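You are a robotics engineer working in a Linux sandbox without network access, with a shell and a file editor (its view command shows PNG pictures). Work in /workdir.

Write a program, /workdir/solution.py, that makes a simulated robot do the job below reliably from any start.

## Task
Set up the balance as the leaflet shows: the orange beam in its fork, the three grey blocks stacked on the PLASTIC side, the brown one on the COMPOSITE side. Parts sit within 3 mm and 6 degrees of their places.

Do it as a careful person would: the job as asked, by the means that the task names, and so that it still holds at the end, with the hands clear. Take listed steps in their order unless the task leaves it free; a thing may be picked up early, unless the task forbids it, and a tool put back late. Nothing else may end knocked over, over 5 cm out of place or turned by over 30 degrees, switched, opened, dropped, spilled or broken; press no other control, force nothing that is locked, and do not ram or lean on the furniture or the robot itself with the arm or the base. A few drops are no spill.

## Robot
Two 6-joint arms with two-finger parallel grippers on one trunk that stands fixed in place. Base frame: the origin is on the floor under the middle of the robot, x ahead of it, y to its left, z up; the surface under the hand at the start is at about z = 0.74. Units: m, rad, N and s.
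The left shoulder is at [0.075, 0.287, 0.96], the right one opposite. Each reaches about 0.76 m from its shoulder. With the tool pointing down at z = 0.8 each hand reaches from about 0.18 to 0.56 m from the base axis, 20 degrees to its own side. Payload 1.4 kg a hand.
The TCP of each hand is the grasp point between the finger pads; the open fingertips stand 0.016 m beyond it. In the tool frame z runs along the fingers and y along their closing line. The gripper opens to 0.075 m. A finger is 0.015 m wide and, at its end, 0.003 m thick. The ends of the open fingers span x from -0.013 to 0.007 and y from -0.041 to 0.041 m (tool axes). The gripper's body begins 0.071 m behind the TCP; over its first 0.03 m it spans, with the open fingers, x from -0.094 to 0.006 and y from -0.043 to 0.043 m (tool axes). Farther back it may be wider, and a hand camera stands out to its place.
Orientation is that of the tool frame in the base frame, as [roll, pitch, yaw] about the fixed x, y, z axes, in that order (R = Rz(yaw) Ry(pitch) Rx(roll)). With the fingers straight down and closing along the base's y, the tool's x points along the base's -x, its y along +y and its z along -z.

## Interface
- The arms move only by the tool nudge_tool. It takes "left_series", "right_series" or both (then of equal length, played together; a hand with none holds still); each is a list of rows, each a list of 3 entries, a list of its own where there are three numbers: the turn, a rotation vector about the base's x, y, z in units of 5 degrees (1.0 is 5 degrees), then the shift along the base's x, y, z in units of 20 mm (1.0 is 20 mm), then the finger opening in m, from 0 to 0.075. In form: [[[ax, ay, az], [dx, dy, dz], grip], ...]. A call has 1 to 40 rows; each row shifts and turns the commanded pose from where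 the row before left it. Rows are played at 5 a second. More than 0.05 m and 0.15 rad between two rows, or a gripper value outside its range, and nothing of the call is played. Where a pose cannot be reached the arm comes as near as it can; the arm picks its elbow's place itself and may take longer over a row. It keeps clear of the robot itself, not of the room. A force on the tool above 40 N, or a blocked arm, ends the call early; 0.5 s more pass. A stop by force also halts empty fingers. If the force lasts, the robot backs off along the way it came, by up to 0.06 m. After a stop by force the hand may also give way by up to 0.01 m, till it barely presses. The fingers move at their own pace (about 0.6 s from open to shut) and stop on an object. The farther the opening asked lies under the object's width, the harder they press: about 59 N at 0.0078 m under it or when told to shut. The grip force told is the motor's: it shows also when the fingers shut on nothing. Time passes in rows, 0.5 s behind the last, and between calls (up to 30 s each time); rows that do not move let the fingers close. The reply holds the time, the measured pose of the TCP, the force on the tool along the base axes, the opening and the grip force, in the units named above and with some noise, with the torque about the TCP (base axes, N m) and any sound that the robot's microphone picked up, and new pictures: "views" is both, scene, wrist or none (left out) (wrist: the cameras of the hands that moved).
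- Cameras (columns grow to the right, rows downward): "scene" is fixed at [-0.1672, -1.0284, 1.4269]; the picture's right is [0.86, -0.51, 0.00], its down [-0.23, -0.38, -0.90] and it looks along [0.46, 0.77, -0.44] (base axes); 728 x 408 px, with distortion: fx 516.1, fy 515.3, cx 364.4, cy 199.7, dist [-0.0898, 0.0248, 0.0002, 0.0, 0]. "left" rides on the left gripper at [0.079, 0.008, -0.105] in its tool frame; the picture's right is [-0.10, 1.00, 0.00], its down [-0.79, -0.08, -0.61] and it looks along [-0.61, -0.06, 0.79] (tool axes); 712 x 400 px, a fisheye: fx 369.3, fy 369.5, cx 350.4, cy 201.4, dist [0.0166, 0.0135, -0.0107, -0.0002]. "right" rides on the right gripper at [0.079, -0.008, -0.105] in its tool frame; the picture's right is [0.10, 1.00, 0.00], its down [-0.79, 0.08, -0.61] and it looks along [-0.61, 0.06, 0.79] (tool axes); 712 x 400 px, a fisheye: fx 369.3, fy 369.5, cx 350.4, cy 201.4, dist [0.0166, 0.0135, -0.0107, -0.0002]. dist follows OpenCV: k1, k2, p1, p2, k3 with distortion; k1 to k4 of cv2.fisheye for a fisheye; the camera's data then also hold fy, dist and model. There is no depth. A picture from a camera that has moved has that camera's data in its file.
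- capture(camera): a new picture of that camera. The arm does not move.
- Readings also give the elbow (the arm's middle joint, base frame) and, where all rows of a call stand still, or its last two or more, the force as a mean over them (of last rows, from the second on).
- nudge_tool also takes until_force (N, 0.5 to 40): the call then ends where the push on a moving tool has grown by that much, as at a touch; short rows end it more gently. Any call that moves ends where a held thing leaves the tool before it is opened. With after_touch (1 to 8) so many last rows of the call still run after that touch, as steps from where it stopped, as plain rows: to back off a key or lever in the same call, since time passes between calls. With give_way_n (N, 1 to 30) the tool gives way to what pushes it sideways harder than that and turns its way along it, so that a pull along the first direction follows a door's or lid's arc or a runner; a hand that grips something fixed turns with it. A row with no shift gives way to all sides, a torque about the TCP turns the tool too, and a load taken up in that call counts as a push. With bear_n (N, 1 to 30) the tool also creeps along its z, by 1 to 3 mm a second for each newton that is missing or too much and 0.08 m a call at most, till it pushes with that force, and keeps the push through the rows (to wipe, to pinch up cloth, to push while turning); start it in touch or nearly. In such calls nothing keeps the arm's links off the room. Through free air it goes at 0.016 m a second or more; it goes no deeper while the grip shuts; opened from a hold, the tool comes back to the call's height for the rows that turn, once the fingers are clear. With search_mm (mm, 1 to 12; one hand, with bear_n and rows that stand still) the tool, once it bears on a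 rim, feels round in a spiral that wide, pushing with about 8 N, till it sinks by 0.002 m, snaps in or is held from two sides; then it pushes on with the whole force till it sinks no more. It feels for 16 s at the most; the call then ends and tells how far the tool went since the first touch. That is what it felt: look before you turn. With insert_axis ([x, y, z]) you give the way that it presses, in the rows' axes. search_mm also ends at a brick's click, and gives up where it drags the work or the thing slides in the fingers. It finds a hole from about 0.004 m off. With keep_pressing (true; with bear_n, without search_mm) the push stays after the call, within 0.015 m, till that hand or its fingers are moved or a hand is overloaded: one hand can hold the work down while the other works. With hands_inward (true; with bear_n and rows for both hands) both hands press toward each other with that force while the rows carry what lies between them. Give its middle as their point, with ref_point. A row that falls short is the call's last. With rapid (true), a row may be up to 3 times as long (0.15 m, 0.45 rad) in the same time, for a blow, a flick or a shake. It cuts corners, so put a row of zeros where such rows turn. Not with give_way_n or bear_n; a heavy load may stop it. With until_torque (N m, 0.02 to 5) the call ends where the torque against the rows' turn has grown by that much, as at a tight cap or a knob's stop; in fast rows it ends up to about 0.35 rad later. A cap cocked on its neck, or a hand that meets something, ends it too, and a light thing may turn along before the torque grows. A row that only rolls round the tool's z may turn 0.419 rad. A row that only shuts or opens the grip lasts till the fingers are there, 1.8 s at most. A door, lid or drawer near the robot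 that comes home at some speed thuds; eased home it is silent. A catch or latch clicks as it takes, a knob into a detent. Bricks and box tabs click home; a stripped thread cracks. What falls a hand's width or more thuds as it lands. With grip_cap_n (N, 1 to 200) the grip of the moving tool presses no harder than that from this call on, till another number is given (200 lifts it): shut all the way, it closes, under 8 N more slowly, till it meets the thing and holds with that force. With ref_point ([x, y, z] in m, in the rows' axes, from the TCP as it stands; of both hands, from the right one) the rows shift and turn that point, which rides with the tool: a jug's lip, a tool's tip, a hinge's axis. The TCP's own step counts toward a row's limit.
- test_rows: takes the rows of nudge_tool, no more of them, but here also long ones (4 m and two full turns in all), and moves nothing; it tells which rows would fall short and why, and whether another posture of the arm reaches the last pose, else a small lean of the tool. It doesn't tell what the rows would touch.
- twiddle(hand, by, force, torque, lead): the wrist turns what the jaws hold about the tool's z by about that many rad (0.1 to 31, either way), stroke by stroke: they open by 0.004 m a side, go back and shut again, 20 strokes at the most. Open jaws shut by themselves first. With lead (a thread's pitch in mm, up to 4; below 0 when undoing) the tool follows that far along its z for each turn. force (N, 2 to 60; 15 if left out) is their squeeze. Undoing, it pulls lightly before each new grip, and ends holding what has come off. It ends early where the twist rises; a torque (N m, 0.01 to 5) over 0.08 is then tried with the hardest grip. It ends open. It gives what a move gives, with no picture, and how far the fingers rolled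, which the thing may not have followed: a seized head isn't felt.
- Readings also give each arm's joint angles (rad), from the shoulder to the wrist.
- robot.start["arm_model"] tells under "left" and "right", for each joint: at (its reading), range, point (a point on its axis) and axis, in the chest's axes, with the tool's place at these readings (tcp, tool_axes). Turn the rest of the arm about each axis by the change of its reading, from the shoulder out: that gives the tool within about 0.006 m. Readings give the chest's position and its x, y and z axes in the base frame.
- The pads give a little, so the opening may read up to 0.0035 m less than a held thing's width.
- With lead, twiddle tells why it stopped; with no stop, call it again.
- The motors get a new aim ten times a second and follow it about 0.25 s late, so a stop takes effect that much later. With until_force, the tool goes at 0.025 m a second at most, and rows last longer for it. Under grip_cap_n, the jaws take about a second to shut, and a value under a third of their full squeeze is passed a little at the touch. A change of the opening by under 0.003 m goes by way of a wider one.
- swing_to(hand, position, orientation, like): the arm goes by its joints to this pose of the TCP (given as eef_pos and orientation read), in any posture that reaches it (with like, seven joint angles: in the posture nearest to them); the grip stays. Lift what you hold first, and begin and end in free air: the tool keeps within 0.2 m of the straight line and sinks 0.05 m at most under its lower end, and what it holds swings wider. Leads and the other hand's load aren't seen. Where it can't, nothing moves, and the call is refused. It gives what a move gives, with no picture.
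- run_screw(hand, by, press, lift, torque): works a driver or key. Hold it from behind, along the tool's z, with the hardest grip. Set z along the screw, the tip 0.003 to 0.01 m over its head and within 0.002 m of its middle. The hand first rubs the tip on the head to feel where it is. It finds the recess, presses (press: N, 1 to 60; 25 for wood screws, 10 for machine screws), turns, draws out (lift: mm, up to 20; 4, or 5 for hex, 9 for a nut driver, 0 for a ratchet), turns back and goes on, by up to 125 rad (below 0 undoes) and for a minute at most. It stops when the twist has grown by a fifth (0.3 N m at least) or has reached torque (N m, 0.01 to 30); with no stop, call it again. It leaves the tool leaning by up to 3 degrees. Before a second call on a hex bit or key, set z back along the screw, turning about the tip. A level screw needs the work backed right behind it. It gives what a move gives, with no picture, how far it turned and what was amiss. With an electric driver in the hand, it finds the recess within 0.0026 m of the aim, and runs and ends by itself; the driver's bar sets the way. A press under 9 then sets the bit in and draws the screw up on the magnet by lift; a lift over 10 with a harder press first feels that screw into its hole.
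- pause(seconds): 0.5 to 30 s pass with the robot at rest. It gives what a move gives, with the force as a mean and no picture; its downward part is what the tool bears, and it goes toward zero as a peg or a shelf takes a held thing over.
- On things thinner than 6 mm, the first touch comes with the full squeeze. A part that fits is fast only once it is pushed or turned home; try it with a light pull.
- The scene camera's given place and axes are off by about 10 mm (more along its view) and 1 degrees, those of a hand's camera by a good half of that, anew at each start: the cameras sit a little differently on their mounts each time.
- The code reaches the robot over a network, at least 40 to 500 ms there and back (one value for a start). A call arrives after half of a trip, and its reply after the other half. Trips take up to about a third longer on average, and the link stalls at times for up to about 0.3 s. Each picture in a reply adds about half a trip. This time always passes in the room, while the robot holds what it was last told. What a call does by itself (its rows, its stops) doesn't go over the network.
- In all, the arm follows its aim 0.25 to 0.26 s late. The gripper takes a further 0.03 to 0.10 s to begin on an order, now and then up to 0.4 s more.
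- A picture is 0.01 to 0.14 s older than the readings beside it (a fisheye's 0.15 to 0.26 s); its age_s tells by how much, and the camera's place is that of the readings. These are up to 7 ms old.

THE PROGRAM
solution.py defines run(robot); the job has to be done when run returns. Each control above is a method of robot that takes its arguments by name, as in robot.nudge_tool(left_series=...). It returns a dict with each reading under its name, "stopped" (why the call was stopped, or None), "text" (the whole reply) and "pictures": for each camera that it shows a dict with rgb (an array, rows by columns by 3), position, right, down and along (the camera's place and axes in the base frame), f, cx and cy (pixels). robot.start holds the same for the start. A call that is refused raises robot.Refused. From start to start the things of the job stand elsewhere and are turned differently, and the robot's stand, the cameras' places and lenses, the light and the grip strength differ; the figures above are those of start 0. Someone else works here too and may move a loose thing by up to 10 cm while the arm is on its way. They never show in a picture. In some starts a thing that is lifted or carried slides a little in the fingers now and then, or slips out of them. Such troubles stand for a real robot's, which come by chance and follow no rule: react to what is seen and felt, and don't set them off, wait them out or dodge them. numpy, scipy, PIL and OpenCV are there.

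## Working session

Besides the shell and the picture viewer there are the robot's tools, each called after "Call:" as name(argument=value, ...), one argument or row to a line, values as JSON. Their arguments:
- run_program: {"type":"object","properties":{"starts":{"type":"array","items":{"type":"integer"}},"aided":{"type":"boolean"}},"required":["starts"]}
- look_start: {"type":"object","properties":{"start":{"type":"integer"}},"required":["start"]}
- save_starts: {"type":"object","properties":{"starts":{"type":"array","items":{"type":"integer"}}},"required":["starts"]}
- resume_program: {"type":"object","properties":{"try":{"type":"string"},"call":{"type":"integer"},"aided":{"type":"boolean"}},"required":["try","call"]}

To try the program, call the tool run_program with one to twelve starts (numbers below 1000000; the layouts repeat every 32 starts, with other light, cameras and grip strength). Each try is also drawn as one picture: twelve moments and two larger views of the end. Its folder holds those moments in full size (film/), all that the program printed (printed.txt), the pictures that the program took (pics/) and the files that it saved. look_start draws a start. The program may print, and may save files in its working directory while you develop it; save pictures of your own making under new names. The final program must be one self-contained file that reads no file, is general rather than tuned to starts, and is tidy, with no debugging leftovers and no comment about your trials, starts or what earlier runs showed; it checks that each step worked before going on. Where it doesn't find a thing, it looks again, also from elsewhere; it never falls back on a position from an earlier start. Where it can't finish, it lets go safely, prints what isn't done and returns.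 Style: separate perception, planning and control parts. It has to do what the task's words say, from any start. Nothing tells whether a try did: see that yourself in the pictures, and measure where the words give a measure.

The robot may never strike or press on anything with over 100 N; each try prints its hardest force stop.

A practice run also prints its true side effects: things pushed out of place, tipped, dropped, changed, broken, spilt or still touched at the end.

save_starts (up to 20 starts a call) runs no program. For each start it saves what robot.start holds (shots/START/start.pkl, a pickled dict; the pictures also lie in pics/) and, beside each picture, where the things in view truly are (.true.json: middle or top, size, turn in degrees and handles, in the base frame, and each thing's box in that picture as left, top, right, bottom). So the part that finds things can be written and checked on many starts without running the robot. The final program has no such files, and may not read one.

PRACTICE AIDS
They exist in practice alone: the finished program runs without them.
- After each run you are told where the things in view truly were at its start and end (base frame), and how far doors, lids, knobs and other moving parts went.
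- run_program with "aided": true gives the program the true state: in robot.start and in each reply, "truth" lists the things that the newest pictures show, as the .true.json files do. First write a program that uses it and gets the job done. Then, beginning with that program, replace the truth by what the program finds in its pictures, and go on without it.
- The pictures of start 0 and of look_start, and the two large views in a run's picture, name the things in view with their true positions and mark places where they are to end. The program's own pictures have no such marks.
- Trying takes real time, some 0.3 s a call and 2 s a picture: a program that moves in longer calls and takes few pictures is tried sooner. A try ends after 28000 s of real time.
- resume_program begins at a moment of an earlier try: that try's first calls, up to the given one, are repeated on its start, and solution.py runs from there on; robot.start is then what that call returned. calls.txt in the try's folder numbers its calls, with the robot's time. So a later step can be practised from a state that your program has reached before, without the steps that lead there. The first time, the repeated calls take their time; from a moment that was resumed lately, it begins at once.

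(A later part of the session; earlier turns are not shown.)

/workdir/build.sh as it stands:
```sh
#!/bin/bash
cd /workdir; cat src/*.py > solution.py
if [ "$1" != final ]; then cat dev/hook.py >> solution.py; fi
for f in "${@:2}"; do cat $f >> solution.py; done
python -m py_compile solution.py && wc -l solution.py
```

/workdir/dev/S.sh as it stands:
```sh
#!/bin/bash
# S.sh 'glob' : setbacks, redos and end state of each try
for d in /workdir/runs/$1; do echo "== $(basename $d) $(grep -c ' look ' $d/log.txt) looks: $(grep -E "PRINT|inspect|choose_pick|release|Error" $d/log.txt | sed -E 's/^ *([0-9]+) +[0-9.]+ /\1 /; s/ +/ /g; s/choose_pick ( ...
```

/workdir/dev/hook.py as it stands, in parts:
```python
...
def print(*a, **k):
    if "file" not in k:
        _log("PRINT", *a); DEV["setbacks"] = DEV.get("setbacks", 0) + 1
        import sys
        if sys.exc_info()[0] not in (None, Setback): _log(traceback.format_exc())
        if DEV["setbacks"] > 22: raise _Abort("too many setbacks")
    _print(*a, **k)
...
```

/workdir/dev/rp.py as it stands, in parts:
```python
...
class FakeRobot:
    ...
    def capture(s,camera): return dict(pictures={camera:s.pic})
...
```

```bash
cd /workdir && cat src/g_plan.py
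```

```text
# ======================================================================================================================
# Planning: the steps of the job, and when each is done
# ======================================================================================================================

Step = collections.namedtuple("Step", "name bearer place words")
STEPS = [Step("beam", "stand", seat(), "the beam in its fork"),
         Step("brown", "beam", tray_place(1), "the brown block on the COMPOSITE tray")]
STEPS += [Step("grey", "beam", tray_place(-1, k), f"grey block {k + 1} on the PLASTIC tray") for k in range(3)]
HALF_TURN = np.diag([-1.0, -1.0, 1.0, 1.0])


def goes_in_tray(step):
    return step.bearer == "beam" and step.place[2, 3] < (TRAY_FLOOR + BLOCK_SIZE[2]) * MM


def misfit(thing, step):
    """The twist from the step's place to the thing, whichever way round it lies."""
    twists = [twist_between(step.place, thing.local @ half) for half in (np.eye(4), HALF_TURN)]
    return min(twists, key=lambda error: abs(error[5]))


def sits(thing, step):
    """Whether the thing is as near to the step's place as the job asks; within a tray the walls see to that."""
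    error, limit = misfit(thing, step), 3.5 if goes_in_tray(step) else 2.9
    return np.linalg.norm(error[:3]) < limit * MM and np.linalg.norm(error[3:]) < 5.5 * DEG


def is_neat(thing, step, earlier):
    """Whether it is so with room to spare, also as seen from the stand and from the last of the earlier things."""
    error = misfit(thing, step)
    if thing.shape is BEAM:
        return abs(error[1]) < 0.85 * MM and abs(error[5]) < 0.7 * DEG
    tilt = 0 if step is STEPS[-1] else twist_between(seat(), thing.parent.local)[4] / DEG  # it must end level
    offset = max(np.linalg.norm(error[:3]), distance(thing.parent.local @ thing.local, seat(tilt) @ step.place))
    if goes_in_tray(step):
        return offset < 2.2 * MM
    return max(offset, distance(thing.local, raised(earlier[-1].local, BLOCK_SIZE[2] * MM))) < 2.1 * MM


def swung(beam, tilt=None, centring=0.0):
    """The seated beam's pose with another tilt (degrees), and drawn by a share toward the middle of its fork."""
    error = twist_between(seat(), beam.local)
    error[[0, 1, 5]] *= 1 - centring
    error[4] = error[4] if tilt is None else tilt * DEG
    return beam.parent.pose @ stepped(seat(), error)


def tipped(place, inset, height):
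    """A block's pose over its place in a tray, with its far, outer corner lowest, so far in and so high (mm)."""
    outward = np.sign(place[0, 1] * place[0, 3])
    corner = pose(BLOCK_SIZE * (0.5, 0.5 * outward, -0.5) * MM)
    tipping = twist((-inset, -inset * outward, height), (-FULL_TILT * outward, 4.5, 0))
    return stepped(place @ corner, tipping) @ inverse(corner)


# ======================================================================================================================
# Planning: grasps, places to set things down, and ways between them
# ======================================================================================================================

# tool: the tool's pose in the thing's frame; back: the way out in that frame; opening: of the fingers on the way in;
# stance: in which the thing is let go on the table.
Grasp = collections.namedtuple("Grasp", "tool back opening stance", defaults=[UPRIGHT])
Pick = collections.namedtuple("Pick", "hand thing grasp turned")  # turned: the thing's frame for the grasp, in its own


def grasp_from_above(x, z, lean, opening):
    """Closes along the thing's y, with the fingertips at this x and z (mm)."""
    leaning = tool_pose((0, 0, 0), 0, lean * DEG)
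    tool = shifted(leaning, np.array([x, 0, z]) * MM - leaning[:3, :3] @ FINGERTIP)
    return Grasp(tool, np.array([-15, 0, 42]) * MM, opening * MM)


def grasp_from_beside(x, y, slant, stance=UPRIGHT):
    """Closes along the thing's z, with the grasp point at this x and y (mm) and the camera toward its middle."""
    level = np.array([(-np.sign(x), 0, 0), (0, 0, np.sign(x)), (0, 1, 0)], float).T
    tool = pose(np.array([x, y, 0]) * MM, turn((0, 0, slant * DEG)) @ level)
    return Grasp(tool, -55 * MM * tool[:3, 2], 50 * MM, stance)


def grasp_on_tray(end, lean):
    """Closes on the long walls of one of the beam's trays."""
    tool, back, opening, _ = grasp_from_above(-33, -69.5, lean, 70)
    across = flat_pose(end * TRAY_ARM * MM, 0, 0, np.pi / 2)
    return Grasp(across @ tool, across[:3, :3] @ back, opening)


# In the order of preference. Only a block that is held near one end, by leaning fingers, gets past the beam's leg.
# A block that stands on its narrow side is taken across its thickness and let go so tilted that it falls flat.
GRASPS = {
    BLOCK: [grasp_from_above(x, -1.5, lean, opening) for opening in (70, 57)
            for x, lean in ((-28, 35), (-28, 41), (-8, 5), (-5, 20), (-28, 15), (0, 35))]
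    + [grasp_from_beside(x, -19, slant, (-45, 0)) for slant in (0, 25, -25) for x in (-5, 5)],
    BEAM: [grasp_from_above(-58, -9, lean, 44) for lean in (15, 30, 0)] + [grasp_on_tray(end, 35) for end in (-1, 1)]
    + [grasp_from_beside(x, -4, slant) for slant in (0, 15, -15) for x in (-40, 40)]
    + [grasp_from_above(x, -9, lean, 44) for x, lean in ((-70, 35), (-35, 30), (35, 20))]
    + [grasp_from_beside(x, -12, 0) for x in (-40, 40)],
}
SYMMETRIES = {BEAM: [np.eye(4), HALF_TURN],
              BLOCK: [np.eye(4), HALF_TURN, np.diag([1, -1, -1, 1]), np.diag([-1, 1, -1, 1])]}
WIDTHS = {BLOCK: BLOCK_SIZE, BEAM: (53, 10, 22)}    # between the fingers, as they close along x, y or z
SKEWS = {BLOCK: (0, 14, -14, 26, -26), BEAM: (0,)}  # degrees; a block turns into line as the fingers close
LIFT = {BLOCK: 0.025, BEAM: 0.035}                  # how far a thing goes straight up from its place


def line(start, end, step=0.01):
    count = int(max(distance(start, end) / step, np.linalg.norm(turn_vector(inverse(start) @ end)) / (4 * step))) + 2
    return np.array([blend(start, end, share) for share in np.linspace(0, 1, count)])


def arc(hand, start, end, level, step=0.012):
    """Poses from start to end: round the shoulder with the load kept level, or else straight by the joints."""
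    centre = hand.shoulder * (1, 1, 0)

    def polar(tool):
        x, y, z = tool[:3, 3] - centre
        bearing, heading = np.arctan2(y, x), np.arctan2(-tool[1, 0], -tool[0, 0])
        tilt = turn_vector(inverse(tool_pose((0, 0, 0), heading)) @ tool)
        return np.r_[np.hypot(x, y), bearing, z, wrapped(heading - bearing), tilt]

    def cartesian(radius, bearing, z, heading, *tilt):
        position = centre + (radius * np.cos(bearing), radius * np.sin(bearing), z)
        return stepped(tool_pose(position, bearing + heading), (0, 0, 0, *tilt))

    joints = hand.arm.solve([start, end])
    count = int(max(distance(start, end), np.abs(joints[1] - joints[0]).max() / 4) / step) + 2
    if level:
        return np.array([cartesian(*row) for row in np.linspace(polar(start), polar(end), count)])
    return hand.arm.chain(np.linspace(*joints, count))[0]


def ways(rises, retreats, manners):
    """The kinds of route, the shortest first: how high, how far drawn back at each end, whither, and how across."""
    kinds = itertools.product(rises, retreats, (False, True), manners)
    return sorted(kinds, key=lambda way: way[0] + 0.7 * np.abs(way[1]).max() + 0.08 * (way[3] == "by joints"))


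RISES, RETREATS = [0.015, 0.03, 0.05, 0.08, 0.12, 0.17, 0.22], [(0, 0), (0.04, 0.04), (0.1, 0.1), (0.18, 0.18)]
WAYS = ways([0] + RISES, RETREATS, ("round", "by joints"))
WAYS_LOADED = ways(RISES, RETREATS + [(0, 0.04), (0, 0.07), (0, 0.1), (0.04, 0), (0.1, 0), (-0.03, 0), (-0.06, 0)],
                   ("round", "straight", "by joints"))


class Planner:
    EASY_ROOM, WORK_ROOMS, WAY_ROOM = 0.25, (0.1, 0.03), 0.02  # rad that the joints keep in hand
    WORK_GAP, WAY_GAP = 2 * MM, 20 * MM                        # what the hand and its load keep clear by
    BOUNCE = 0.7                                               # how far a thing may go astray, for each m it falls
    HIGH = 0.96                                                # above this only the walls stand round the table
    PARKING = np.array([[0.2, 0.47, 0]])                       # the room is free so far to the left
    TRUNK_TOP, TRUNK_FRONT, ARM_FRONT = 0.85, 0.085, 0.05      # the robot's own bulk, ahead of its shoulders

    def __init__(self, scene, hands):
        self.scene, self.hands = scene, hands
        self.failures = collections.Counter()
        self.work_room = self.WORK_ROOMS[0]

    def note_failure(self, pick):
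        self.failures[pick.hand, pick.thing, id(pick.grasp)] += 1

    def gap(self, shape, poses, skip=None, table=True):
        """The least gap between the shape at these poses and the room, leaving out one thing and what that bears."""
        points = apply(poses, shape.corners).reshape(-1, 3)
        left, _, right, far = self.scene.ground.insets(points, self.PARKING).T
        shoulders, heights = [hand.shoulder for hand in self.hands], points[:, 2]
        ahead = (points - shoulders[0]) @ unit(np.cross(shoulders[0] - shoulders[1], (0, 0, 1)))
        gaps = [left, far, np.maximum(right, heights - self.HIGH), heights - TABLE if table else left,
                np.maximum(ahead - self.TRUNK_FRONT, heights - self.TRUNK_TOP), ahead - self.ARM_FRONT]
        return min(np.min(gaps), *(thing.shape.clearance(shape, inverse(thing.pose) @ poses)
                                   for thing in self.scene.present if skip not in thing.lineage))

    def hand_gap(self, hand, tools, opening, skip=None):
        """The least gap of the hand at these poses; it also keeps out of the other hand's parking place."""
        fingers = hand_shape(round(opening / MM))
        apart = (hand.sign * apply(tools, np.vstack([fingers.corners, WRIST.corners]))[..., 1]).min() + 0.26
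        return min(apart, self.gap(fingers, tools, skip), self.gap(WRIST, tools, skip))

    @staticmethod
    def _work_tools(thing, grasp, places):
        """For each place, the tool's poses: at the grasp, backed out of it, and with the thing lifted."""
        tools = np.stack([places @ grasp.tool, places @ shifted(grasp.tool, grasp.back), places @ grasp.tool], -3)
        tools[..., 2, 2, 3] += LIFT[thing.shape]
        return tools

    def _room(self, hand, thing, grasp, places):
        tools = self._work_tools(thing, grasp, np.asarray(places))
        return hand.calibration.room(tools.reshape(-1, 4, 4)).reshape(-1, 3).min(1)

    def _is_clear(self, hand, thing, grasp, place):
        at, back, lifted = self._work_tools(thing, grasp, place)
        return self.hand_gap(hand, np.vstack([line(at, back), line(at, lifted)]), grasp.opening, thing) > self.WORK_GAP

    def can_work(self, hand, thing, grasp, place):
        """Whether the hand can take the thing from this place, or leave it there."""
        return self._room(hand, thing, grasp, [place])[0] > self.work_room and self._is_clear(hand, thing, grasp, place)

    def _final_room(self, hand, thing, grasp, step):
        """The joints' room at the step's place, and that place in its bearer's frame, the better way round."""
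        bearer = self.scene.one(step.bearer)

        def room(place):
            ways_in = []
            if goes_in_tray(step):
                ways_in = [bearer.pose @ tipped(place, 2, 11), swung(bearer, FULL_TILT) @ tipped(place, 0, 0)]
            return min([self._room(hand, thing, grasp, [bearer.pose @ place])[0]]
                       + [hand.calibration.room([way_in @ grasp.tool])[0] for way_in in ways_in])

        options = [(room(place), place) for place in (step.place, step.place @ HALF_TURN)]
        return max(options, key=lambda option: option[0])

    def final_place(self, hand, thing, grasp, step, least_room=None):
        """The step's place in its bearer's frame, if the hand can leave the thing there with this grasp; else None."""
        room, place = self._final_room(hand, thing, grasp, step)
        above = raised(self.scene.one(step.bearer).pose @ place, 3 * MM)
        return place if room > (least_room or self.work_room) and self._is_clear(hand, thing, grasp, above) else None

    def _ease(self, hand, thing, grasp, step):
        """Ranks the ways to do the step: those that have failed twice come last, after those that stretch the arm."""
        room = self._final_room(hand, thing, grasp, step)[0] if step else 0
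        return -(self.failures[hand, thing, id(grasp)] // 2), min(room, self.EASY_ROOM)

    def is_in_the_way(self, thing, step):
        """Whether the thing lies on the balance or against it, or where the step's thing is to go."""
        bearer = self.scene.one(step.bearer)
        goal = Body(SHAPES[step.name], step.place, bearer)
        bodies = [bearer, goal] if step.bearer == "beam" else [goal]
        return any(body.shape.clearance(thing.shape, inverse(body.pose) @ thing.pose) < 10 * MM for body in bodies)

    def _spots(self, thing, stance):
        """Poses of the thing all over the table."""
        ground = self.scene.ground
        grid = np.stack(np.meshgrid(*(np.arange(*span, 0.02) for span in ground.bounds.T), [0]), -1).reshape(-1, 3)
        turns = [thing.shape.on_table(0, 0, yaw, stance) for yaw in np.arange(0, 360, 10) * DEG]
        spots = np.tile(turns, (len(grid), 1, 1, 1))
        spots[..., :2, 3] = apply(ground.frame, grid)[:, None, :2]
        spots = spots.reshape(-1, 4, 4)
        corners = np.array(list(itertools.product(*zip(thing.shape.low, thing.shape.high))))
        return spots[ground.insets(apply(spots, corners)).min((1, 2)) > 0.02]

    def waiting_place(self, hand, thing, grasp, step):
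        """A place on the table where this grasp can leave the thing, and from where some hand can then do the step."""
        spots = self._spots(thing, grasp.stance)
        rooms = self._room(hand, thing, grasp, spots)
        spots, rooms = spots[rooms > self.work_room], rooms[rooms > self.work_room]
        detours = np.linalg.norm(spots[:, :2, 3] - thing.pose[:2, 3], axis=1)
        if step is None or grasp.stance != UPRIGHT or not len(spots):
            options = [(min(room, 0.3) - detour, spot, None) for room, detour, spot in zip(rooms, detours, spots)]
        else:
            options, finals = [], [(other, thing, last) for other in self.hands for last in GRASPS[thing.shape]
                                   if self.final_place(other, thing, last, step) is not None]
            finals.sort(key=lambda final: self._ease(*final, step), reverse=True)
            for (rank, final), turned in itertools.product(enumerate(finals[:4]), (np.eye(4), HALF_TURN)):
                both = np.minimum(rooms, self._room(*final, spots @ turned))
                options += [(min(both[k], 0.3) - 0.5 * detours[k] - 0.03 * rank, spots[k], (*final, spots[k] @ turned))
                            for k in np.flatnonzero(both > self.work_room + 0.05)]
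        for _, spot, onward in sorted(options, key=lambda option: -option[0])[:4000]:
            if (self.gap(thing.shape, spot[None], thing, table=False) > 0.018
                    and self.can_work(hand, thing, grasp, spot) and (onward is None or self.can_work(*onward))):
                return spot
        return None

    def picks(self, thing):
        """The ways to take the thing from where it is, best first. Only as a last resort may it swing into another."""
        for skew, grasp in itertools.product(SKEWS[thing.shape] if thing.parent is None else [0], GRASPS[thing.shape]):
            pivot = pose(grasp.tool[:3, 3])
            picks = [Pick(hand, thing, grasp, symmetry @ pivot @ flat_pose(0, 0, 0, skew * DEG) @ inverse(pivot))
                     for hand in self.hands if hand.calibration.begun for symmetry in SYMMETRIES[thing.shape]]
            picks.sort(key=lambda pick: -self._room(*pick[:3], [thing.pose @ pick.turned])[0])
            yield from (pick for pick in picks if self.can_work(*pick[:3], thing.pose @ pick.turned)
                        and (skew == 0 or self.work_room == self.WORK_ROOMS[-1]
                             or self.gap(thing.shape, (thing.pose @ pick.turned)[None], thing, table=False) > 5 * MM))

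    def choose_pick(self, things, step):
        """A way to take one of the things straight to the step's place (if there is a step), or else to the table."""
        for self.work_room in self.WORK_ROOMS:
            picks = [pick for thing in things for pick in self.picks(thing)]
            options = [(self._ease(*pick[:3], None), self.waiting_place, pick) for pick in picks]
            options += [(self._ease(*pick[:3], step), self.final_place, pick) for pick in picks if step]
            for _, place_for, pick in sorted(options, key=lambda option: option[0], reverse=True):
                if place_for(*pick[:3], step) is not None:
                    return pick
        return None

    def vantage(self, hand, point, swing, away):
        """A free pose from which the camera shows the point as steeply as can be, swung so many degrees round it."""
        x, y, _ = point - hand.shoulder
        tools = [stepped(tool_pose(point, np.arctan2(y, x) + swing * DEG, lean * DEG), (0.03, 0, -away - more, 0, 0, 0))
                 for more in (0, 0.05, -0.04) for lean in (0, 8, 16, 24, 32, 40)]
        return next((tool for tool, room in zip(tools, hand.calibration.room(tools))
                     if room > self.WORK_ROOMS[0]
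                     and self.hand_gap(hand, tool[None], FULL_OPENING) > self.WAY_GAP), None)

    def search_points(self):
        """Where to look for what is missing: where things were lost, then all over the table from there outward."""
        (left, near), (right, far) = self.scene.ground.bounds
        grid = itertools.product(np.linspace(left + 0.1, right - 0.1, 6), np.linspace(near, far, 5)[[1, 3]], [0])
        lost = [np.r_[thing.pose[:2, 3], TABLE] for thing in self.scene.things if thing.lost]
        points = apply(self.scene.ground.frame, np.array(list(grid)))
        return lost + sorted(points, key=lambda point: min((np.linalg.norm(point - at) for at in lost), default=0))

    def lowest(self, hand):
        """The tool's pose straight below where it is, at which its load is about to touch."""
        load = self.scene.load_of(hand)
        for drop in np.arange(0, 0.4, 2 * MM):
            tool = raised(hand.tool.pose, -drop)
            hand_gap = self.hand_gap(hand, tool[None], hand.width, load)
            if min(hand_gap, self.gap(load.shape, (tool @ load.local)[None], load)) < 3 * MM:
                break
        return tool

    def _way_gap(self, hand, tools, opening):
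        load = self.scene.load_of(hand)
        gap = self.hand_gap(hand, tools, opening, load)
        if load is None:
            return gap
        carried = tools @ load.local
        return min(gap, self.gap(load.shape, carried, load), self.scene.ground.insets(carried[:, :3, 3]).min())

    def way_out(self, hand):
        """The end of a short, straight way from where the hand is: upward, unless another way is freer."""
        start = hand.tool.pose
        up, back = np.array([0, 0, 1.0]), -start[:3, 2]
        ends = [shifted(start, 0.045 * unit(way)) for way in (up, up + back, back)]
        return max(ends, key=lambda end: min(self._way_gap(hand, line(start, end)[1:], hand.width), 2 * MM,
                                             hand.calibration.room([end])[0]))

    def _gate(self, hand, end, opening, height, retreat, inward):
        """The straight way from an end of a route to a free pose, at least so high and so far drawn back; else None."""
        way = hand.shoulder - end[:3, 3] if inward else end[:3, 0] * abs(end[2, 2]) - end[:3, 2]
        lifted = raised(end, max(0.0, height - end[2, 3]))
        gates = [shifted(lifted, unit(way * (1, 1, 0)) * (retreat + np.copysign(more, retreat)))
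                 for more in (0, 0.02, 0.04, 0.06, 0.08, 0.11, 0.15)]
        least_gap = min(self.WAY_GAP, self._way_gap(hand, end[None], opening) - 1 * MM)
        least_room = min(0.06, hand.calibration.room([end])[0] - 0.01)
        return next((line(end, gate) for gate, room in zip(gates, hand.calibration.room(gates))
                     if room > least_room and self._way_gap(hand, gate[None], opening) > self.WAY_GAP
                     and self._way_gap(hand, line(end, gate), opening) > least_gap), None)

    def _exposure(self, hand, tools):
        """How far over the table's edge the load might bounce, were it to fall at the worst of these poses."""
        load = self.scene.load_of(hand)
        if load is None:
            return 0.0
        carried = tools @ load.local
        falls = apply(carried, load.shape.corners)[..., 2].min(1) - TABLE
        return max(0.0, (self.BOUNCE * falls - self.scene.ground.insets(carried[:, :3, 3]).min(1)).max())

    def route(self, hand, goal, opening, hover=0.0):
        """Three stretches of poses (out, across, in) on a low, free way to the goal, `hover` over it; else None."""
        ends = np.array([hand.tool.pose, goal])
        gate = functools.cache(lambda k, *where: self._gate(hand, ends[k], opening, *where))
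        room = min(self.WAY_ROOM, hand.calibration.room(ends).min() - 0.01)
        best, to_beat, unavoidable = None, np.inf, self._exposure(hand, ends)
        for rise, retreats, inward, manner in WAYS_LOADED if self.scene.load_of(hand) else WAYS:
            height = ends[:, 2, 3].min() + rise
            first = gate(0, max(height, ends[0, 2, 3]), retreats[0], inward)
            if first is None or self._exposure(hand, first) > to_beat:
                continue
            last = gate(1, max(height, ends[1, 2, 3] + hover), retreats[1], inward)
            if last is None:
                continue
            gates = first[-1], last[-1]
            across = line(*gates) if manner == "straight" else arc(hand, *gates, level=manner == "round")
            whole = np.vstack([first, across, last])
            if (self._exposure(hand, whole) <= to_beat and hand.calibration.room(whole).min() > room
                    and self._way_gap(hand, across, opening) > self.WAY_GAP):
                best, to_beat = (first, across, last[::-1]), self._exposure(hand, whole) - 8 * MM
                if to_beat < unavoidable:
                    break
        return best


def held_width(thing, tool):
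    """How thick the thing is between the fingers of a tool at this pose in its frame."""
    return WIDTHS[thing.shape][np.abs(tool[:3, 1]).argmax()] * MM
```

View /workdir/runs/033_start231/film.png

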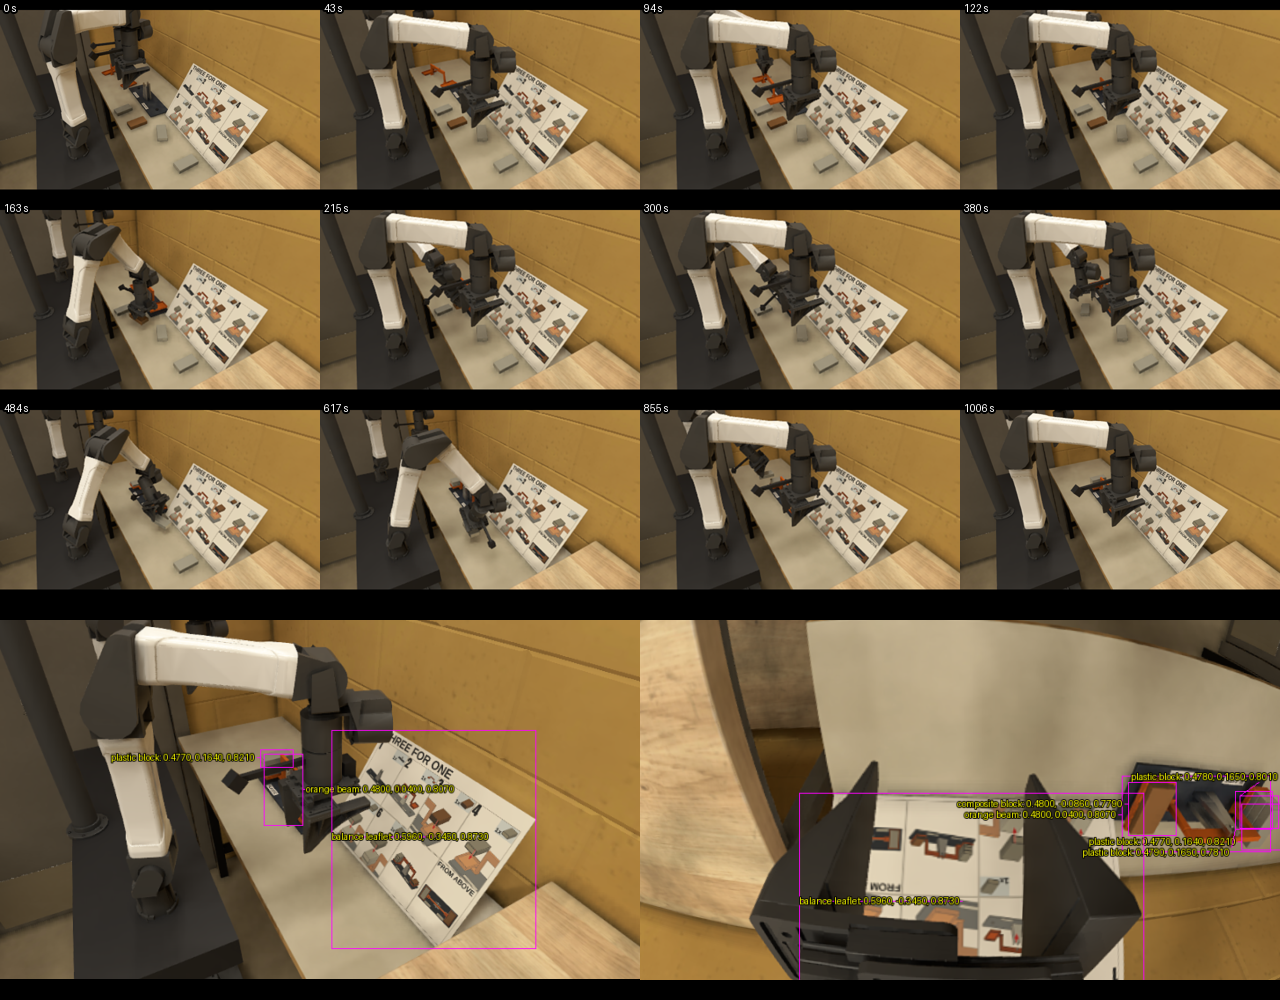

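```bash
cd /workdir && head -5 runs/033_start231/calls.txt | cut -c1-300; wc runs/033_start231/calls.txt; ls runs/032_start163
```

```text
1 4.4 s nudge_tool
2 4.7 s capture
3 9.8 s nudge_tool
4 10.1 s capture
5 13.4 s nudge_tool
 422 1688 9090 runs/033_start231/calls.txt
calls.txt
dev.pkl
film.png
log.txt
printed.txt
solution.py
```

```bash
cd /workdir && ./build.sh dev && cat dev/fin.py dev/tru.py dev/v.py dev/ed.py | head -150; df -h /workdir | tail -1; nproc
```

```text
2046 solution.py
from rel import *
# beam (y, yaw) after each step; worst errors at the end in beam frame / stand frame by own estimate
for r in sorted(glob.glob('/workdir/runs/'+sys.argv[1])):
    if not os.path.exists(r+'/dev.pkl'): continue
    O=pickle.load(open(r+'/dev.pkl','rb'))['obs'];tr={}
    for o in O:
        P=poses(o['after']);ib=[k for k,t in enumerate(P) if t[0]=='beam' and t[2]==2]
        if not ib: continue
        n=sum(t[2]==ib[0]+2 for t in P)
        if not any(t[2] in (0,1) for t in P) and ib[0] in o['seen'] and (n not in tr or o is O[-1] or last_held): tr[n]=mmdeg(twist_between(P[0][1]@seat(),P[ib[0]][1]))[[1,5,4]]
        last_held=any(t[2] in (0,1) for t in P)
    if not ib: continue
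    B=P[ib[0]][1];S=P[0][1]@seat();bl=sorted([t for t in P if t[2]==ib[0]+2],key=lambda t:(t[0],t[1][2,3]))
    f=lambda F:' '.join('%.1f'%np.linalg.norm(inbeam(F,t[1])[1][:3]) for t in bl)
    print(r.split('/')[-1],' '.join('%.1f/%.1f'%tuple(v[:2]) for v in tr.values()),'tilt %.1f'%list(tr.values())[-1][2],'| beam',f(B),'| stand',f(S))
import pickle,glob,sys,numpy as np
for r in sorted(glob.glob('/workdir/runs/'+sys.argv[1])):
    try: O=pickle.load(open(r+'/dev.pkl','rb'))['obs']
    except Exception: continue
    S=next((t for o in O for t in (o['truth'] or []) if 'stand' in t['name']),None)
    if not S: continue
    s=np.array(S['centre']);last={}
    for o in O:
        for t in o['truth'] or []:
            c=np.array(t.get('centre',(0,0,0)))
            if 'beam' in t['name']: last['beam']=(c-(s[0],s[1],.807))*1e3,t['yaw'],t['tilt']
            if 'composite' in t['name']: last['br']=(c-(s[0],s[1]-.125,.78))*1e3,t['yaw'],t['tilt']
            if 'plastic' in t['name']:
                k=int(round((c[2]-.78)/.02-(.2 if o is not O[-1] else 0)));d=(c-(s[0],s[1]+.125,.78+.02*k))*1e3
                if np.abs(d).max()<12 and 0<=k<3: last[f'g{k}']=d,t['yaw'],t['tilt']
    print(r.split('/')[-1],' '.join(f"{k}({','.join('%d'%round(x) for x in v[0])})" for k,v in sorted(last.items())),'yaw',last['beam'][1]%180,'max %.1f'%max(np.linalg.norm(v[0]) for v in last.values()))
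from rp import *
ims=[]
for a in sys.argv[2:]:
    r,ns=a.split(':');R=Run(r)
    ims+=[R.show(n,'after',z=0.9 if sys.argv[1][0]=='3' else 1.3,plain='p' in sys.argv[1]) for n in eval(ns+',')]
sheet(ims,int(sys.argv[1][0]))
def sub(f,a,b,n=1):
    import glob
    f=glob.glob(f'/workdir/src/{f}_*.py')[0] if len(f)==1 else f
    s=open(f).read(); assert s.count(a)>=1,(f,a); open(f,'w').write(s.replace(a,b,n))

def cut(f,a,b,new=''):
    import glob
    f=glob.glob(f'/workdir/src/{f}_*.py')[0];s=open(f).read();i=s.index(a);j=s.index(b,i) if b else len(s);old=s[i:j];open(f,'w').write(s[:i]+new+s[j:]);return old
/dev/vda        252G  2.9G   79G   4% /
2
```

Call:
run_program(
  starts=[231,1031,232,226],
  aided=true,
)

```text
start 231: the program ran to its end; ended at 654 s after 278 calls; force stops 0; side effects: none; picture: runs/034_start231/film.png
truly, at the start (base frame, m): orange beam middle [0.41, 0.374, 0.781], turned -75.0 degrees; plastic block middle [0.418, -0.447, 0.75], turned 92.0 degrees; plastic block middle [0.417, -0.25, 0.75], turned -23.0 degrees; plastic block middle [0.317, 0.001, 0.75], turned -82.0 degrees; composite block middle [0.342, -0.132, 0.75], turned 94.0 degrees; balance stand middle [0.477, 0.04, 0.796], turned -90.0 degrees; balance leaflet middle [0.596, -0.345, 0.873], turned -90.0 degrees
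truly, at the end (base frame, m): orange beam middle [0.478, 0.04, 0.807], turned -90.0 degrees; plastic block middle [0.478, 0.164, 0.82], turned -90.0 degrees; plastic block middle [0.476, 0.166, 0.8], turned 90.0 degrees; plastic block middle [0.477, 0.165, 0.78], turned -90.0 degrees; composite block middle [0.477, -0.085, 0.78], turned 90.0 degrees; balance leaflet middle [0.596, -0.345, 0.873], turned -90.0 degrees
truly, parts that move: vice jaw slides from 0 (shut) to 80 (open) mm: -0 at the start, -0 to -0 on the way, -0 at the end; vice screw bar turns from 0 (shut) to 200 (open) degrees: -0 at the start, -0 to -0 on the way, -0 at the end
Setback: the right arm was stopped (stopped in row 8 (right hand): the held thing left the tool; the commanded pose is now the measured one).
Setback: the grey is no longer where it was.
calls 278 time 654.3 placed 5

start 1031: the program ran to its end; ended at 684 s after 269 calls; force stops 0; side effects: none; picture: runs/034_start1031/film.png
truly, at the start (base frame, m): orange beam middle [0.41, 0.374, 0.781], turned -75.0 degrees; plastic block middle [0.418, -0.447, 0.75], turned 92.0 degrees; plastic block middle [0.417, -0.25, 0.75], turned -23.0 degrees; plastic block middle [0.317, 0.001, 0.75], turned -82.0 degrees; composite block middle [0.342, -0.132, 0.75], turned 94.0 degrees; balance stand middle [0.477, 0.04, 0.796], turned -90.0 degrees; balance leaflet middle [0.596, -0.345, 0.873], turned -90.0 degrees
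truly, at the end (base frame, m): orange beam middle [0.477, 0.04, 0.807], turned 90.0 degrees; plastic block middle [0.477, 0.164, 0.82], turned -90.0 degrees; plastic block middle [0.477, 0.165, 0.8], turned -90.0 degrees; plastic block middle [0.476, 0.166, 0.78], turned -90.0 degrees; composite block middle [0.476, -0.085, 0.78], turned 90.0 degrees; balance leaflet middle [0.596, -0.345, 0.873], turned -90.0 degrees; vice jaw middle [0.082, -0.73, 0.95], slid to -0.0 (shut 0.0, open 0.08); vice screw bar middle [0.008, -0.73, 0.926], turned to -0.0 degrees (shut 0.0, open 200.0)
truly, parts that move: vice jaw slides from 0 (shut) to 80 (open) mm: -0 at the start, -0 to -0 on the way, -0 at the end; vice screw bar turns from 0 (shut) to 200 (open) degrees: -0 at the start, -0 to -0 on the way, -0 at the end
Setback: the beam is no longer where it was.
Setback: the left arm was stopped (stopped in row 8 (left hand): the held thing left the tool; the commanded pose is now the measured one).
calls 269 time 684.1 placed 5

start 232: the program ran to its end; ended at 719 s after 383 calls; force stops 0; side effects: none; picture: runs/034_start232/film.png
truly, at the start (base frame, m): orange beam middle [0.34, 0.248, 0.781], turned 88.0 degrees; plastic block middle [0.332, -0.147, 0.75], turned -33.0 degrees; plastic block middle [0.371, -0.388, 0.75], turned -16.0 degrees; plastic block middle [0.332, 0.024, 0.75], turned -40.0 degrees; composite block middle [0.369, -0.274, 0.75], turned -46.0 degrees; balance stand middle [0.477, 0.04, 0.796], turned -90.0 degrees; balance leaflet middle [0.596, -0.345, 0.873], turned -90.0 degrees
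truly, at the end (base frame, m): orange beam middle [0.477, 0.04, 0.807], turned 90.0 degrees; plastic block middle [0.478, 0.165, 0.8], turned 90.0 degrees; plastic block middle [0.478, 0.165, 0.82], turned -90.0 degrees; plastic block middle [0.477, 0.165, 0.78], turned 90.0 degrees; composite block middle [0.476, -0.085, 0.78], turned -90.0 degrees; balance leaflet middle [0.596, -0.345, 0.873], turned -90.0 degrees; vice jaw middle [0.082, -0.73, 0.95], slid to -0.0 (shut 0.0, open 0.08); vice screw bar middle [0.008, -0.73, 0.926], turned to -0.0 degrees (shut 0.0, open 200.0)
truly, parts that move: vice jaw slides from 0 (shut) to 80 (open) mm: -0 at the start, -0 to -0 on the way, -0 at the end; vice screw bar turns from 0 (shut) to 200 (open) degrees: -0 at the start, -0 to -0 on the way, -0 at the end
Setback: the left arm was stopped (stopped in row 9 (left hand): the held thing left the tool; the commanded pose is now the measured one).
Setback: the grey is no longer where it was.
calls 383 time 719.2 placed 5

start 226: the program ran to its end; ended at 471 s after 195 calls; force stops 0; side effects: none; picture: runs/034_start226/film.png
truly, at the start (base frame, m): orange beam middle [0.641, 0.389, 0.781], turned 127.0 degrees; plastic block middle [0.439, -0.108, 0.75], turned 102.0 degrees; plastic block middle [0.495, -0.351, 0.75], turned 34.0 degrees; plastic block middle [0.44, 0.038, 0.75], turned -117.0 degrees; composite block middle [0.45, -0.211, 0.75], turned -88.0 degrees; vice jaw middle [0.182, -0.78, 0.95], slid to -0.0 (shut 0.0, open 0.08); vice screw bar middle [0.108, -0.78, 0.926], turned to -0.0 degrees (shut 0.0, open 200.0); balance stand middle [0.577, -0.01, 0.796], turned -90.0 degrees
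truly, at the end (base frame, m): orange beam middle [0.577, -0.01, 0.807], turned 90.0 degrees; plastic block middle [0.576, 0.115, 0.8], turned 90.0 degrees; plastic block middle [0.577, 0.115, 0.82], turned 90.0 degrees; plastic block middle [0.577, 0.115, 0.78], turned -90.0 degrees; composite block middle [0.576, -0.135, 0.78], turned -90.0 degrees; vice jaw middle [0.182, -0.78, 0.95], slid to -0.0 (shut 0.0, open 0.08); vice screw bar middle [0.108, -0.78, 0.926], turned to -0.0 degrees (shut 0.0, open 200.0); balance leaflet middle [0.696, -0.395, 0.873], turned -90.0 degrees
truly, parts that move: vice jaw slides from 0 (shut) to 80 (open) mm: -0 at the start, -0 to -0 on the way, -0 at the end; vice screw bar turns from 0 (shut) to 200 (open) degrees: -0 at the start, -0 to -0 on the way, -0 at the end
calls 195 time 470.5 placed 5
```

```bash
cd /workdir && export OMP_NUM_THREADS=1; dev/S.sh '034*'; cd dev; python fin.py '034*'; python tru.py '034*'; cd ..; awk '{d=$2-p; p=$2; printf "%s%s ", ($4=="capture"?"c":"n"), (d>3? "["$1":"int($2)"s+"int(d)"]":"")}' runs/033_start231/calls.txt | sed 's/n c /./g'
```

```text
== 034_start1031 103 looks:  18l0be 23 ! beam is no longer where it was. 25l0be+ 53?be 56r2br_ 76l0br 86 ! left SLIP 89?be 92l0br+ 116l2gr_ 135l0gr+ 162r0gr_ 182l0gr+ 209?gr 212r0gr_ 232?br 235l0gr+ 265?gr
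== 034_start226 70 looks:  18l3be+ 50?be 53r0br+ 79l0gr+ 109l0gr+ 137?gr 140r0gr_ 160l0gr+ 191?gr
== 034_start231 100 looks:  18l0be+ 49?be 52r2br 66 ! right SLIP 69r2br_ 88l0br+ 125l2gr_ 144l0gr+ 175r0gr 181 ! grey is no longer where it was. 183l0gr+ 210?gr 213r0gr_ 239l0gr+ 274?gr
== 034_start232 145 looks:  18l0be+ 43?be 46r0br+ 85l0gr+ 119?br 122l0gr_ 142?br 145r0br+ 169l0gr_ 190l1gr+ 228l0gr 239 ! left SLIP 242l0gr+ 271?gr 274r0gr 280 ! grey is no longer where it was. 282?gr 286r0gr_ 311l0gr+ 350?gr 353l0gr+ 379?gr
034_start1031 -0.7/-0.0 -0.3/0.1 -0.1/0.1 -0.7/0.4 0.1/0.1 tilt 0.0 | beam 1.5 0.7 0.9 0.9 | stand 1.1 1.0 0.7 0.6
034_start226 -0.2/0.1 -0.3/0.1 -0.1/-0.2 1.2/-0.5 -0.1/-0.2 tilt 0.1 | beam 1.2 0.7 1.4 0.8 | stand 1.5 0.7 1.2 0.7
034_start231 0.0/0.0 0.9/-0.5 0.3/-0.1 0.2/-0.0 0.4/-0.1 tilt 0.0 | beam 1.4 1.8 1.4 0.8 | stand 1.2 1.4 1.2 0.6
034_start232 -0.2/-0.1 0.4/-0.1 -0.2/-0.3 -0.6/-0.2 -0.1/-0.4 tilt -0.1 | beam 0.8 0.8 1.4 0.7 | stand 1.9 0.6 0.5 1.5
034_start1031 beam(0,0,0) br(-1,0,0) g0(-1,1,0) g1(0,0,0) g2(0,-1,0) yaw 90.0 max 1.4
034_start226 beam(0,0,0) br(-1,0,0) g0(0,0,0) g1(-1,0,0) g2(0,0,0) yaw 90.0 max 1.0
034_start231 beam(1,0,0) br(0,0,0) g0(0,0,0) g1(-1,1,0) g2(1,-1,0) yaw 90.0 max 1.4
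034_start232 beam(0,0,0) br(-1,0,0) g0(0,0,0) g1(1,0,0) g2(1,0,0) yaw 90.0 max 1.0
n[1:4s+4] c n[3:9s+5] c n[5:13s+3] c n[7:24s+11] c n[9:33s+7] c n[11:42s+9] .n[14:51s+7] c n[16:56s+4] c n[18:62s+5] n n[20:68s+4] c n[22:73s+3] c n[24:77s+3] c n .n[29:93s+11] c n[31:99s+5] c .n[35:106s+3] c .n n[40:114s+3] c n n[43:121s+3] c n[45:134s+12] n n[47:139s+4] c n[49:144s+4] c n[51:148s+3] c n .n[56:162s+8] c ..n .n[65:185s+10] n n[67:193s+7] c n[69:197s+3] c n[71:201s+3] c n .n[76:214s+7] c n[78:220s+5] c ..n n n[86:234s+3] c n n .n n .n[96:249s+3] c n n[99:254s+3] c .n n ..n n n[111:274s+3] c n n .n[117:283s+3] c .....n n .n[133:322s+16] n[134:325s+3] c n[136:329s+4] c n[138:333s+3] c n .n[143:351s+11] c ..n n[150:363s+3] c n[152:379s+15] .n[155:386s+4] .n[158:392s+3] c n .n[163:407s+9] c n[165:412s+4] c .n n .n .n[176:430s+3] c n n[179:436s+3] c n[181:451s+15] n n[183:457s+4] c n[185:461s+3] c n[187:465s+3] c n .n[192:483s+11] ...n .n[202:509s+13] n n[204:519s+8] c n[206:523s+4] c n[208:527s+3] c n .n[213:549s+15] .n[216:555s+4] c ..n n[223:566s+3] c n n[226:572s+3] c n[228:584s+11] n n[230:589s+3] c n[232:593s+3] c n[234:597s+3] n .n .n[241:616s+10] c ..n .n[250:638s+10] n n[252:648s+8] c n[254:652s+3] .n[257:658s+3] .n .n[263:677s+12] .n[266:685s+5] c .n n .n n .n n .n .n n .n n .n n[294:724s+3] c n[296:729s+4] .n[299:735s+3] c .n[303:742s+3] c n .n[308:757s+9] c n[310:762s+4] .n .n n[317:773s+3] c n n[320:781s+4] c n[322:787s+6] n[323:791s+3] c n[325:795s+4] c n[327:799s+3] c n .n[332:809s+4] n n[334:814s+3] c n[336:818s+3] n[337:821s+3] c n[339:828s+6] n[340:831s+3] c n[342:835s+3] c n[344:839s+3] .n .n[350:855s+8] c n[352:860s+5] c ..n n .n n[363:877s+3] c n[365:883s+5] .n[368:890s+3] c n[370:894s+3] c n .n[375:910s+10] c n[377:916s+5] c .n n[382:924s+3] c n[384:928s+3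] n[385:932s+4] c n[387:938s+5] n[388:941s+3] c n[390:945s+3] c n[392:949s+3] c n .n[397:963s+8] c n[399:969s+5] c .n .n n .n n ..n .n n[420:1000s+3] c n[422:1006s+5] 
```

```bash
cd /workdir && cat > solution.py <<'E'
def run(robot):
    out = {}
    for cam in ("left", "right", "scene"):
        r = robot.capture(camera=cam)
        for t in r.get("truth") or []:
            if any(k in t["name"] for k in ("beam", "block", "stand")):
                out[str(t["centre"])] = (t["name"][:9], t["centre"], t.get("yaw"), t.get("tilt"))
    for v in out.values(): print(*v)
E
```

```text
(no output)
```

Call:
resume_program(
  try="033_start231",
  call=262,
  aided=true,
)

```text
start 231: the program ran to its end; ended at 659 s after 3 calls; force stops 0; side effects: balance plastic0 is still touched; picture: runs/035_start231/film.png
truly, at the start (base frame, m): orange beam middle [0.41, 0.374, 0.781], turned -75.0 degrees; plastic block middle [0.418, -0.447, 0.75], turned 92.0 degrees; plastic block middle [0.417, -0.25, 0.75], turned -23.0 degrees; plastic block middle [0.317, 0.001, 0.75], turned -82.0 degrees; composite block middle [0.342, -0.132, 0.75], turned 94.0 degrees; balance stand middle [0.477, 0.04, 0.796], turned -90.0 degrees; balance leaflet middle [0.596, -0.345, 0.873], turned -90.0 degrees
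truly, at the end (base frame, m): orange beam middle [0.479, 0.042, 0.808], turned -90.0 degrees; plastic block middle [0.368, -0.24, 0.773], turned 178.0 degrees; plastic block middle [0.476, 0.167, 0.808], turned -90.0 degrees; plastic block middle [0.479, 0.169, 0.788], turned -91.0 degrees; composite block middle [0.478, -0.082, 0.772], turned 90.0 degrees; balance leaflet middle [0.596, -0.345, 0.873], turned -90.0 degrees; balance stand middle [0.477, 0.04, 0.796], turned -90.0 degrees; vice screw bar middle [0.008, -0.73, 0.926], turned to -0.0 degrees (shut 0.0, open 200.0)
truly, parts that move: vice screw bar turns from 0 (shut) to 200 (open) degrees: -0 at the start, -0 to -0 on the way, -0 at the end
orange be [0.479, 0.042, 0.808] -90.0 4
plastic b [0.368, -0.24, 0.772] 178.0 0
plastic b [0.476, 0.167, 0.808] -90.0 4
plastic b [0.479, 0.169, 0.788] -91.0 4
composite [0.478, -0.082, 0.772] 90.0 4
balance s [0.477, 0.04, 0.796] -90.0 0
plastic b [0.368, -0.24, 0.773] 178.0 0
```

Call:
resume_program(
  try="033_start231",
  call=183,
  aided=true,
)

```text
start 231: the program ran to its end; ended at 452 s after 3 calls; force stops 0; side effects: none; picture: runs/036_start231/film.png
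truly, at the start (base frame, m): orange beam middle [0.41, 0.374, 0.781], turned -75.0 degrees; plastic block middle [0.418, -0.447, 0.75], turned 92.0 degrees; plastic block middle [0.417, -0.25, 0.75], turned -23.0 degrees; plastic block middle [0.317, 0.001, 0.75], turned -82.0 degrees; composite block middle [0.342, -0.132, 0.75], turned 94.0 degrees; balance stand middle [0.477, 0.04, 0.796], turned -90.0 degrees; balance leaflet middle [0.596, -0.345, 0.873], turned -90.0 degrees
truly, at the end (base frame, m): orange beam middle [0.479, 0.042, 0.808], turned -90.0 degrees; plastic block middle [0.418, -0.447, 0.75], turned 92.0 degrees; plastic block middle [0.417, -0.25, 0.75], turned -23.0 degrees; plastic block middle [0.479, 0.168, 0.789], turned -91.0 degrees; composite block middle [0.478, -0.082, 0.772], turned 90.0 degrees; balance leaflet middle [0.596, -0.345, 0.873], turned -90.0 degrees; balance stand middle [0.477, 0.04, 0.796], turned -90.0 degrees
orange be [0.479, 0.042, 0.808] -90.0 4
plastic b [0.418, -0.447, 0.75] 92.0 0
plastic b [0.417, -0.25, 0.75] -23.0 0
plastic b [0.479, 0.168, 0.789] -91.0 4
composite [0.478, -0.082, 0.772] 90.0 4
balance s [0.477, 0.04, 0.796] -90.0 0
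```

Call:
resume_program(
  try="033_start231",
  call=134,
  aided=true,
)

```text
start 231: the program ran to its end; ended at 321 s after 3 calls; force stops 0; side effects: none; picture: runs/037_start231/film.png
truly, at the start (base frame, m): orange beam middle [0.41, 0.374, 0.781], turned -75.0 degrees; plastic block middle [0.418, -0.447, 0.75], turned 92.0 degrees; plastic block middle [0.417, -0.25, 0.75], turned -23.0 degrees; plastic block middle [0.317, 0.001, 0.75], turned -82.0 degrees; composite block middle [0.342, -0.132, 0.75], turned 94.0 degrees; balance stand middle [0.477, 0.04, 0.796], turned -90.0 degrees; balance leaflet middle [0.596, -0.345, 0.873], turned -90.0 degrees
truly, at the end (base frame, m): orange beam middle [0.48, 0.042, 0.808], turned -91.0 degrees; plastic block middle [0.418, -0.447, 0.75], turned 92.0 degrees; plastic block middle [0.417, -0.25, 0.75], turned -23.0 degrees; plastic block middle [0.317, 0.001, 0.75], turned -82.0 degrees; composite block middle [0.477, -0.082, 0.772], turned 89.0 degrees; balance stand middle [0.477, 0.04, 0.796], turned -90.0 degrees; balance leaflet middle [0.596, -0.345, 0.873], turned -90.0 degrees
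orange be [0.48, 0.042, 0.808] -91.0 4
plastic b [0.418, -0.447, 0.75] 92.0 0
plastic b [0.417, -0.25, 0.75] -23.0 0
plastic b [0.317, 0.001, 0.75] -82.0 0
composite [0.477, -0.082, 0.772] 89.0 4
balance s [0.477, 0.04, 0.796] -90.0 0
```

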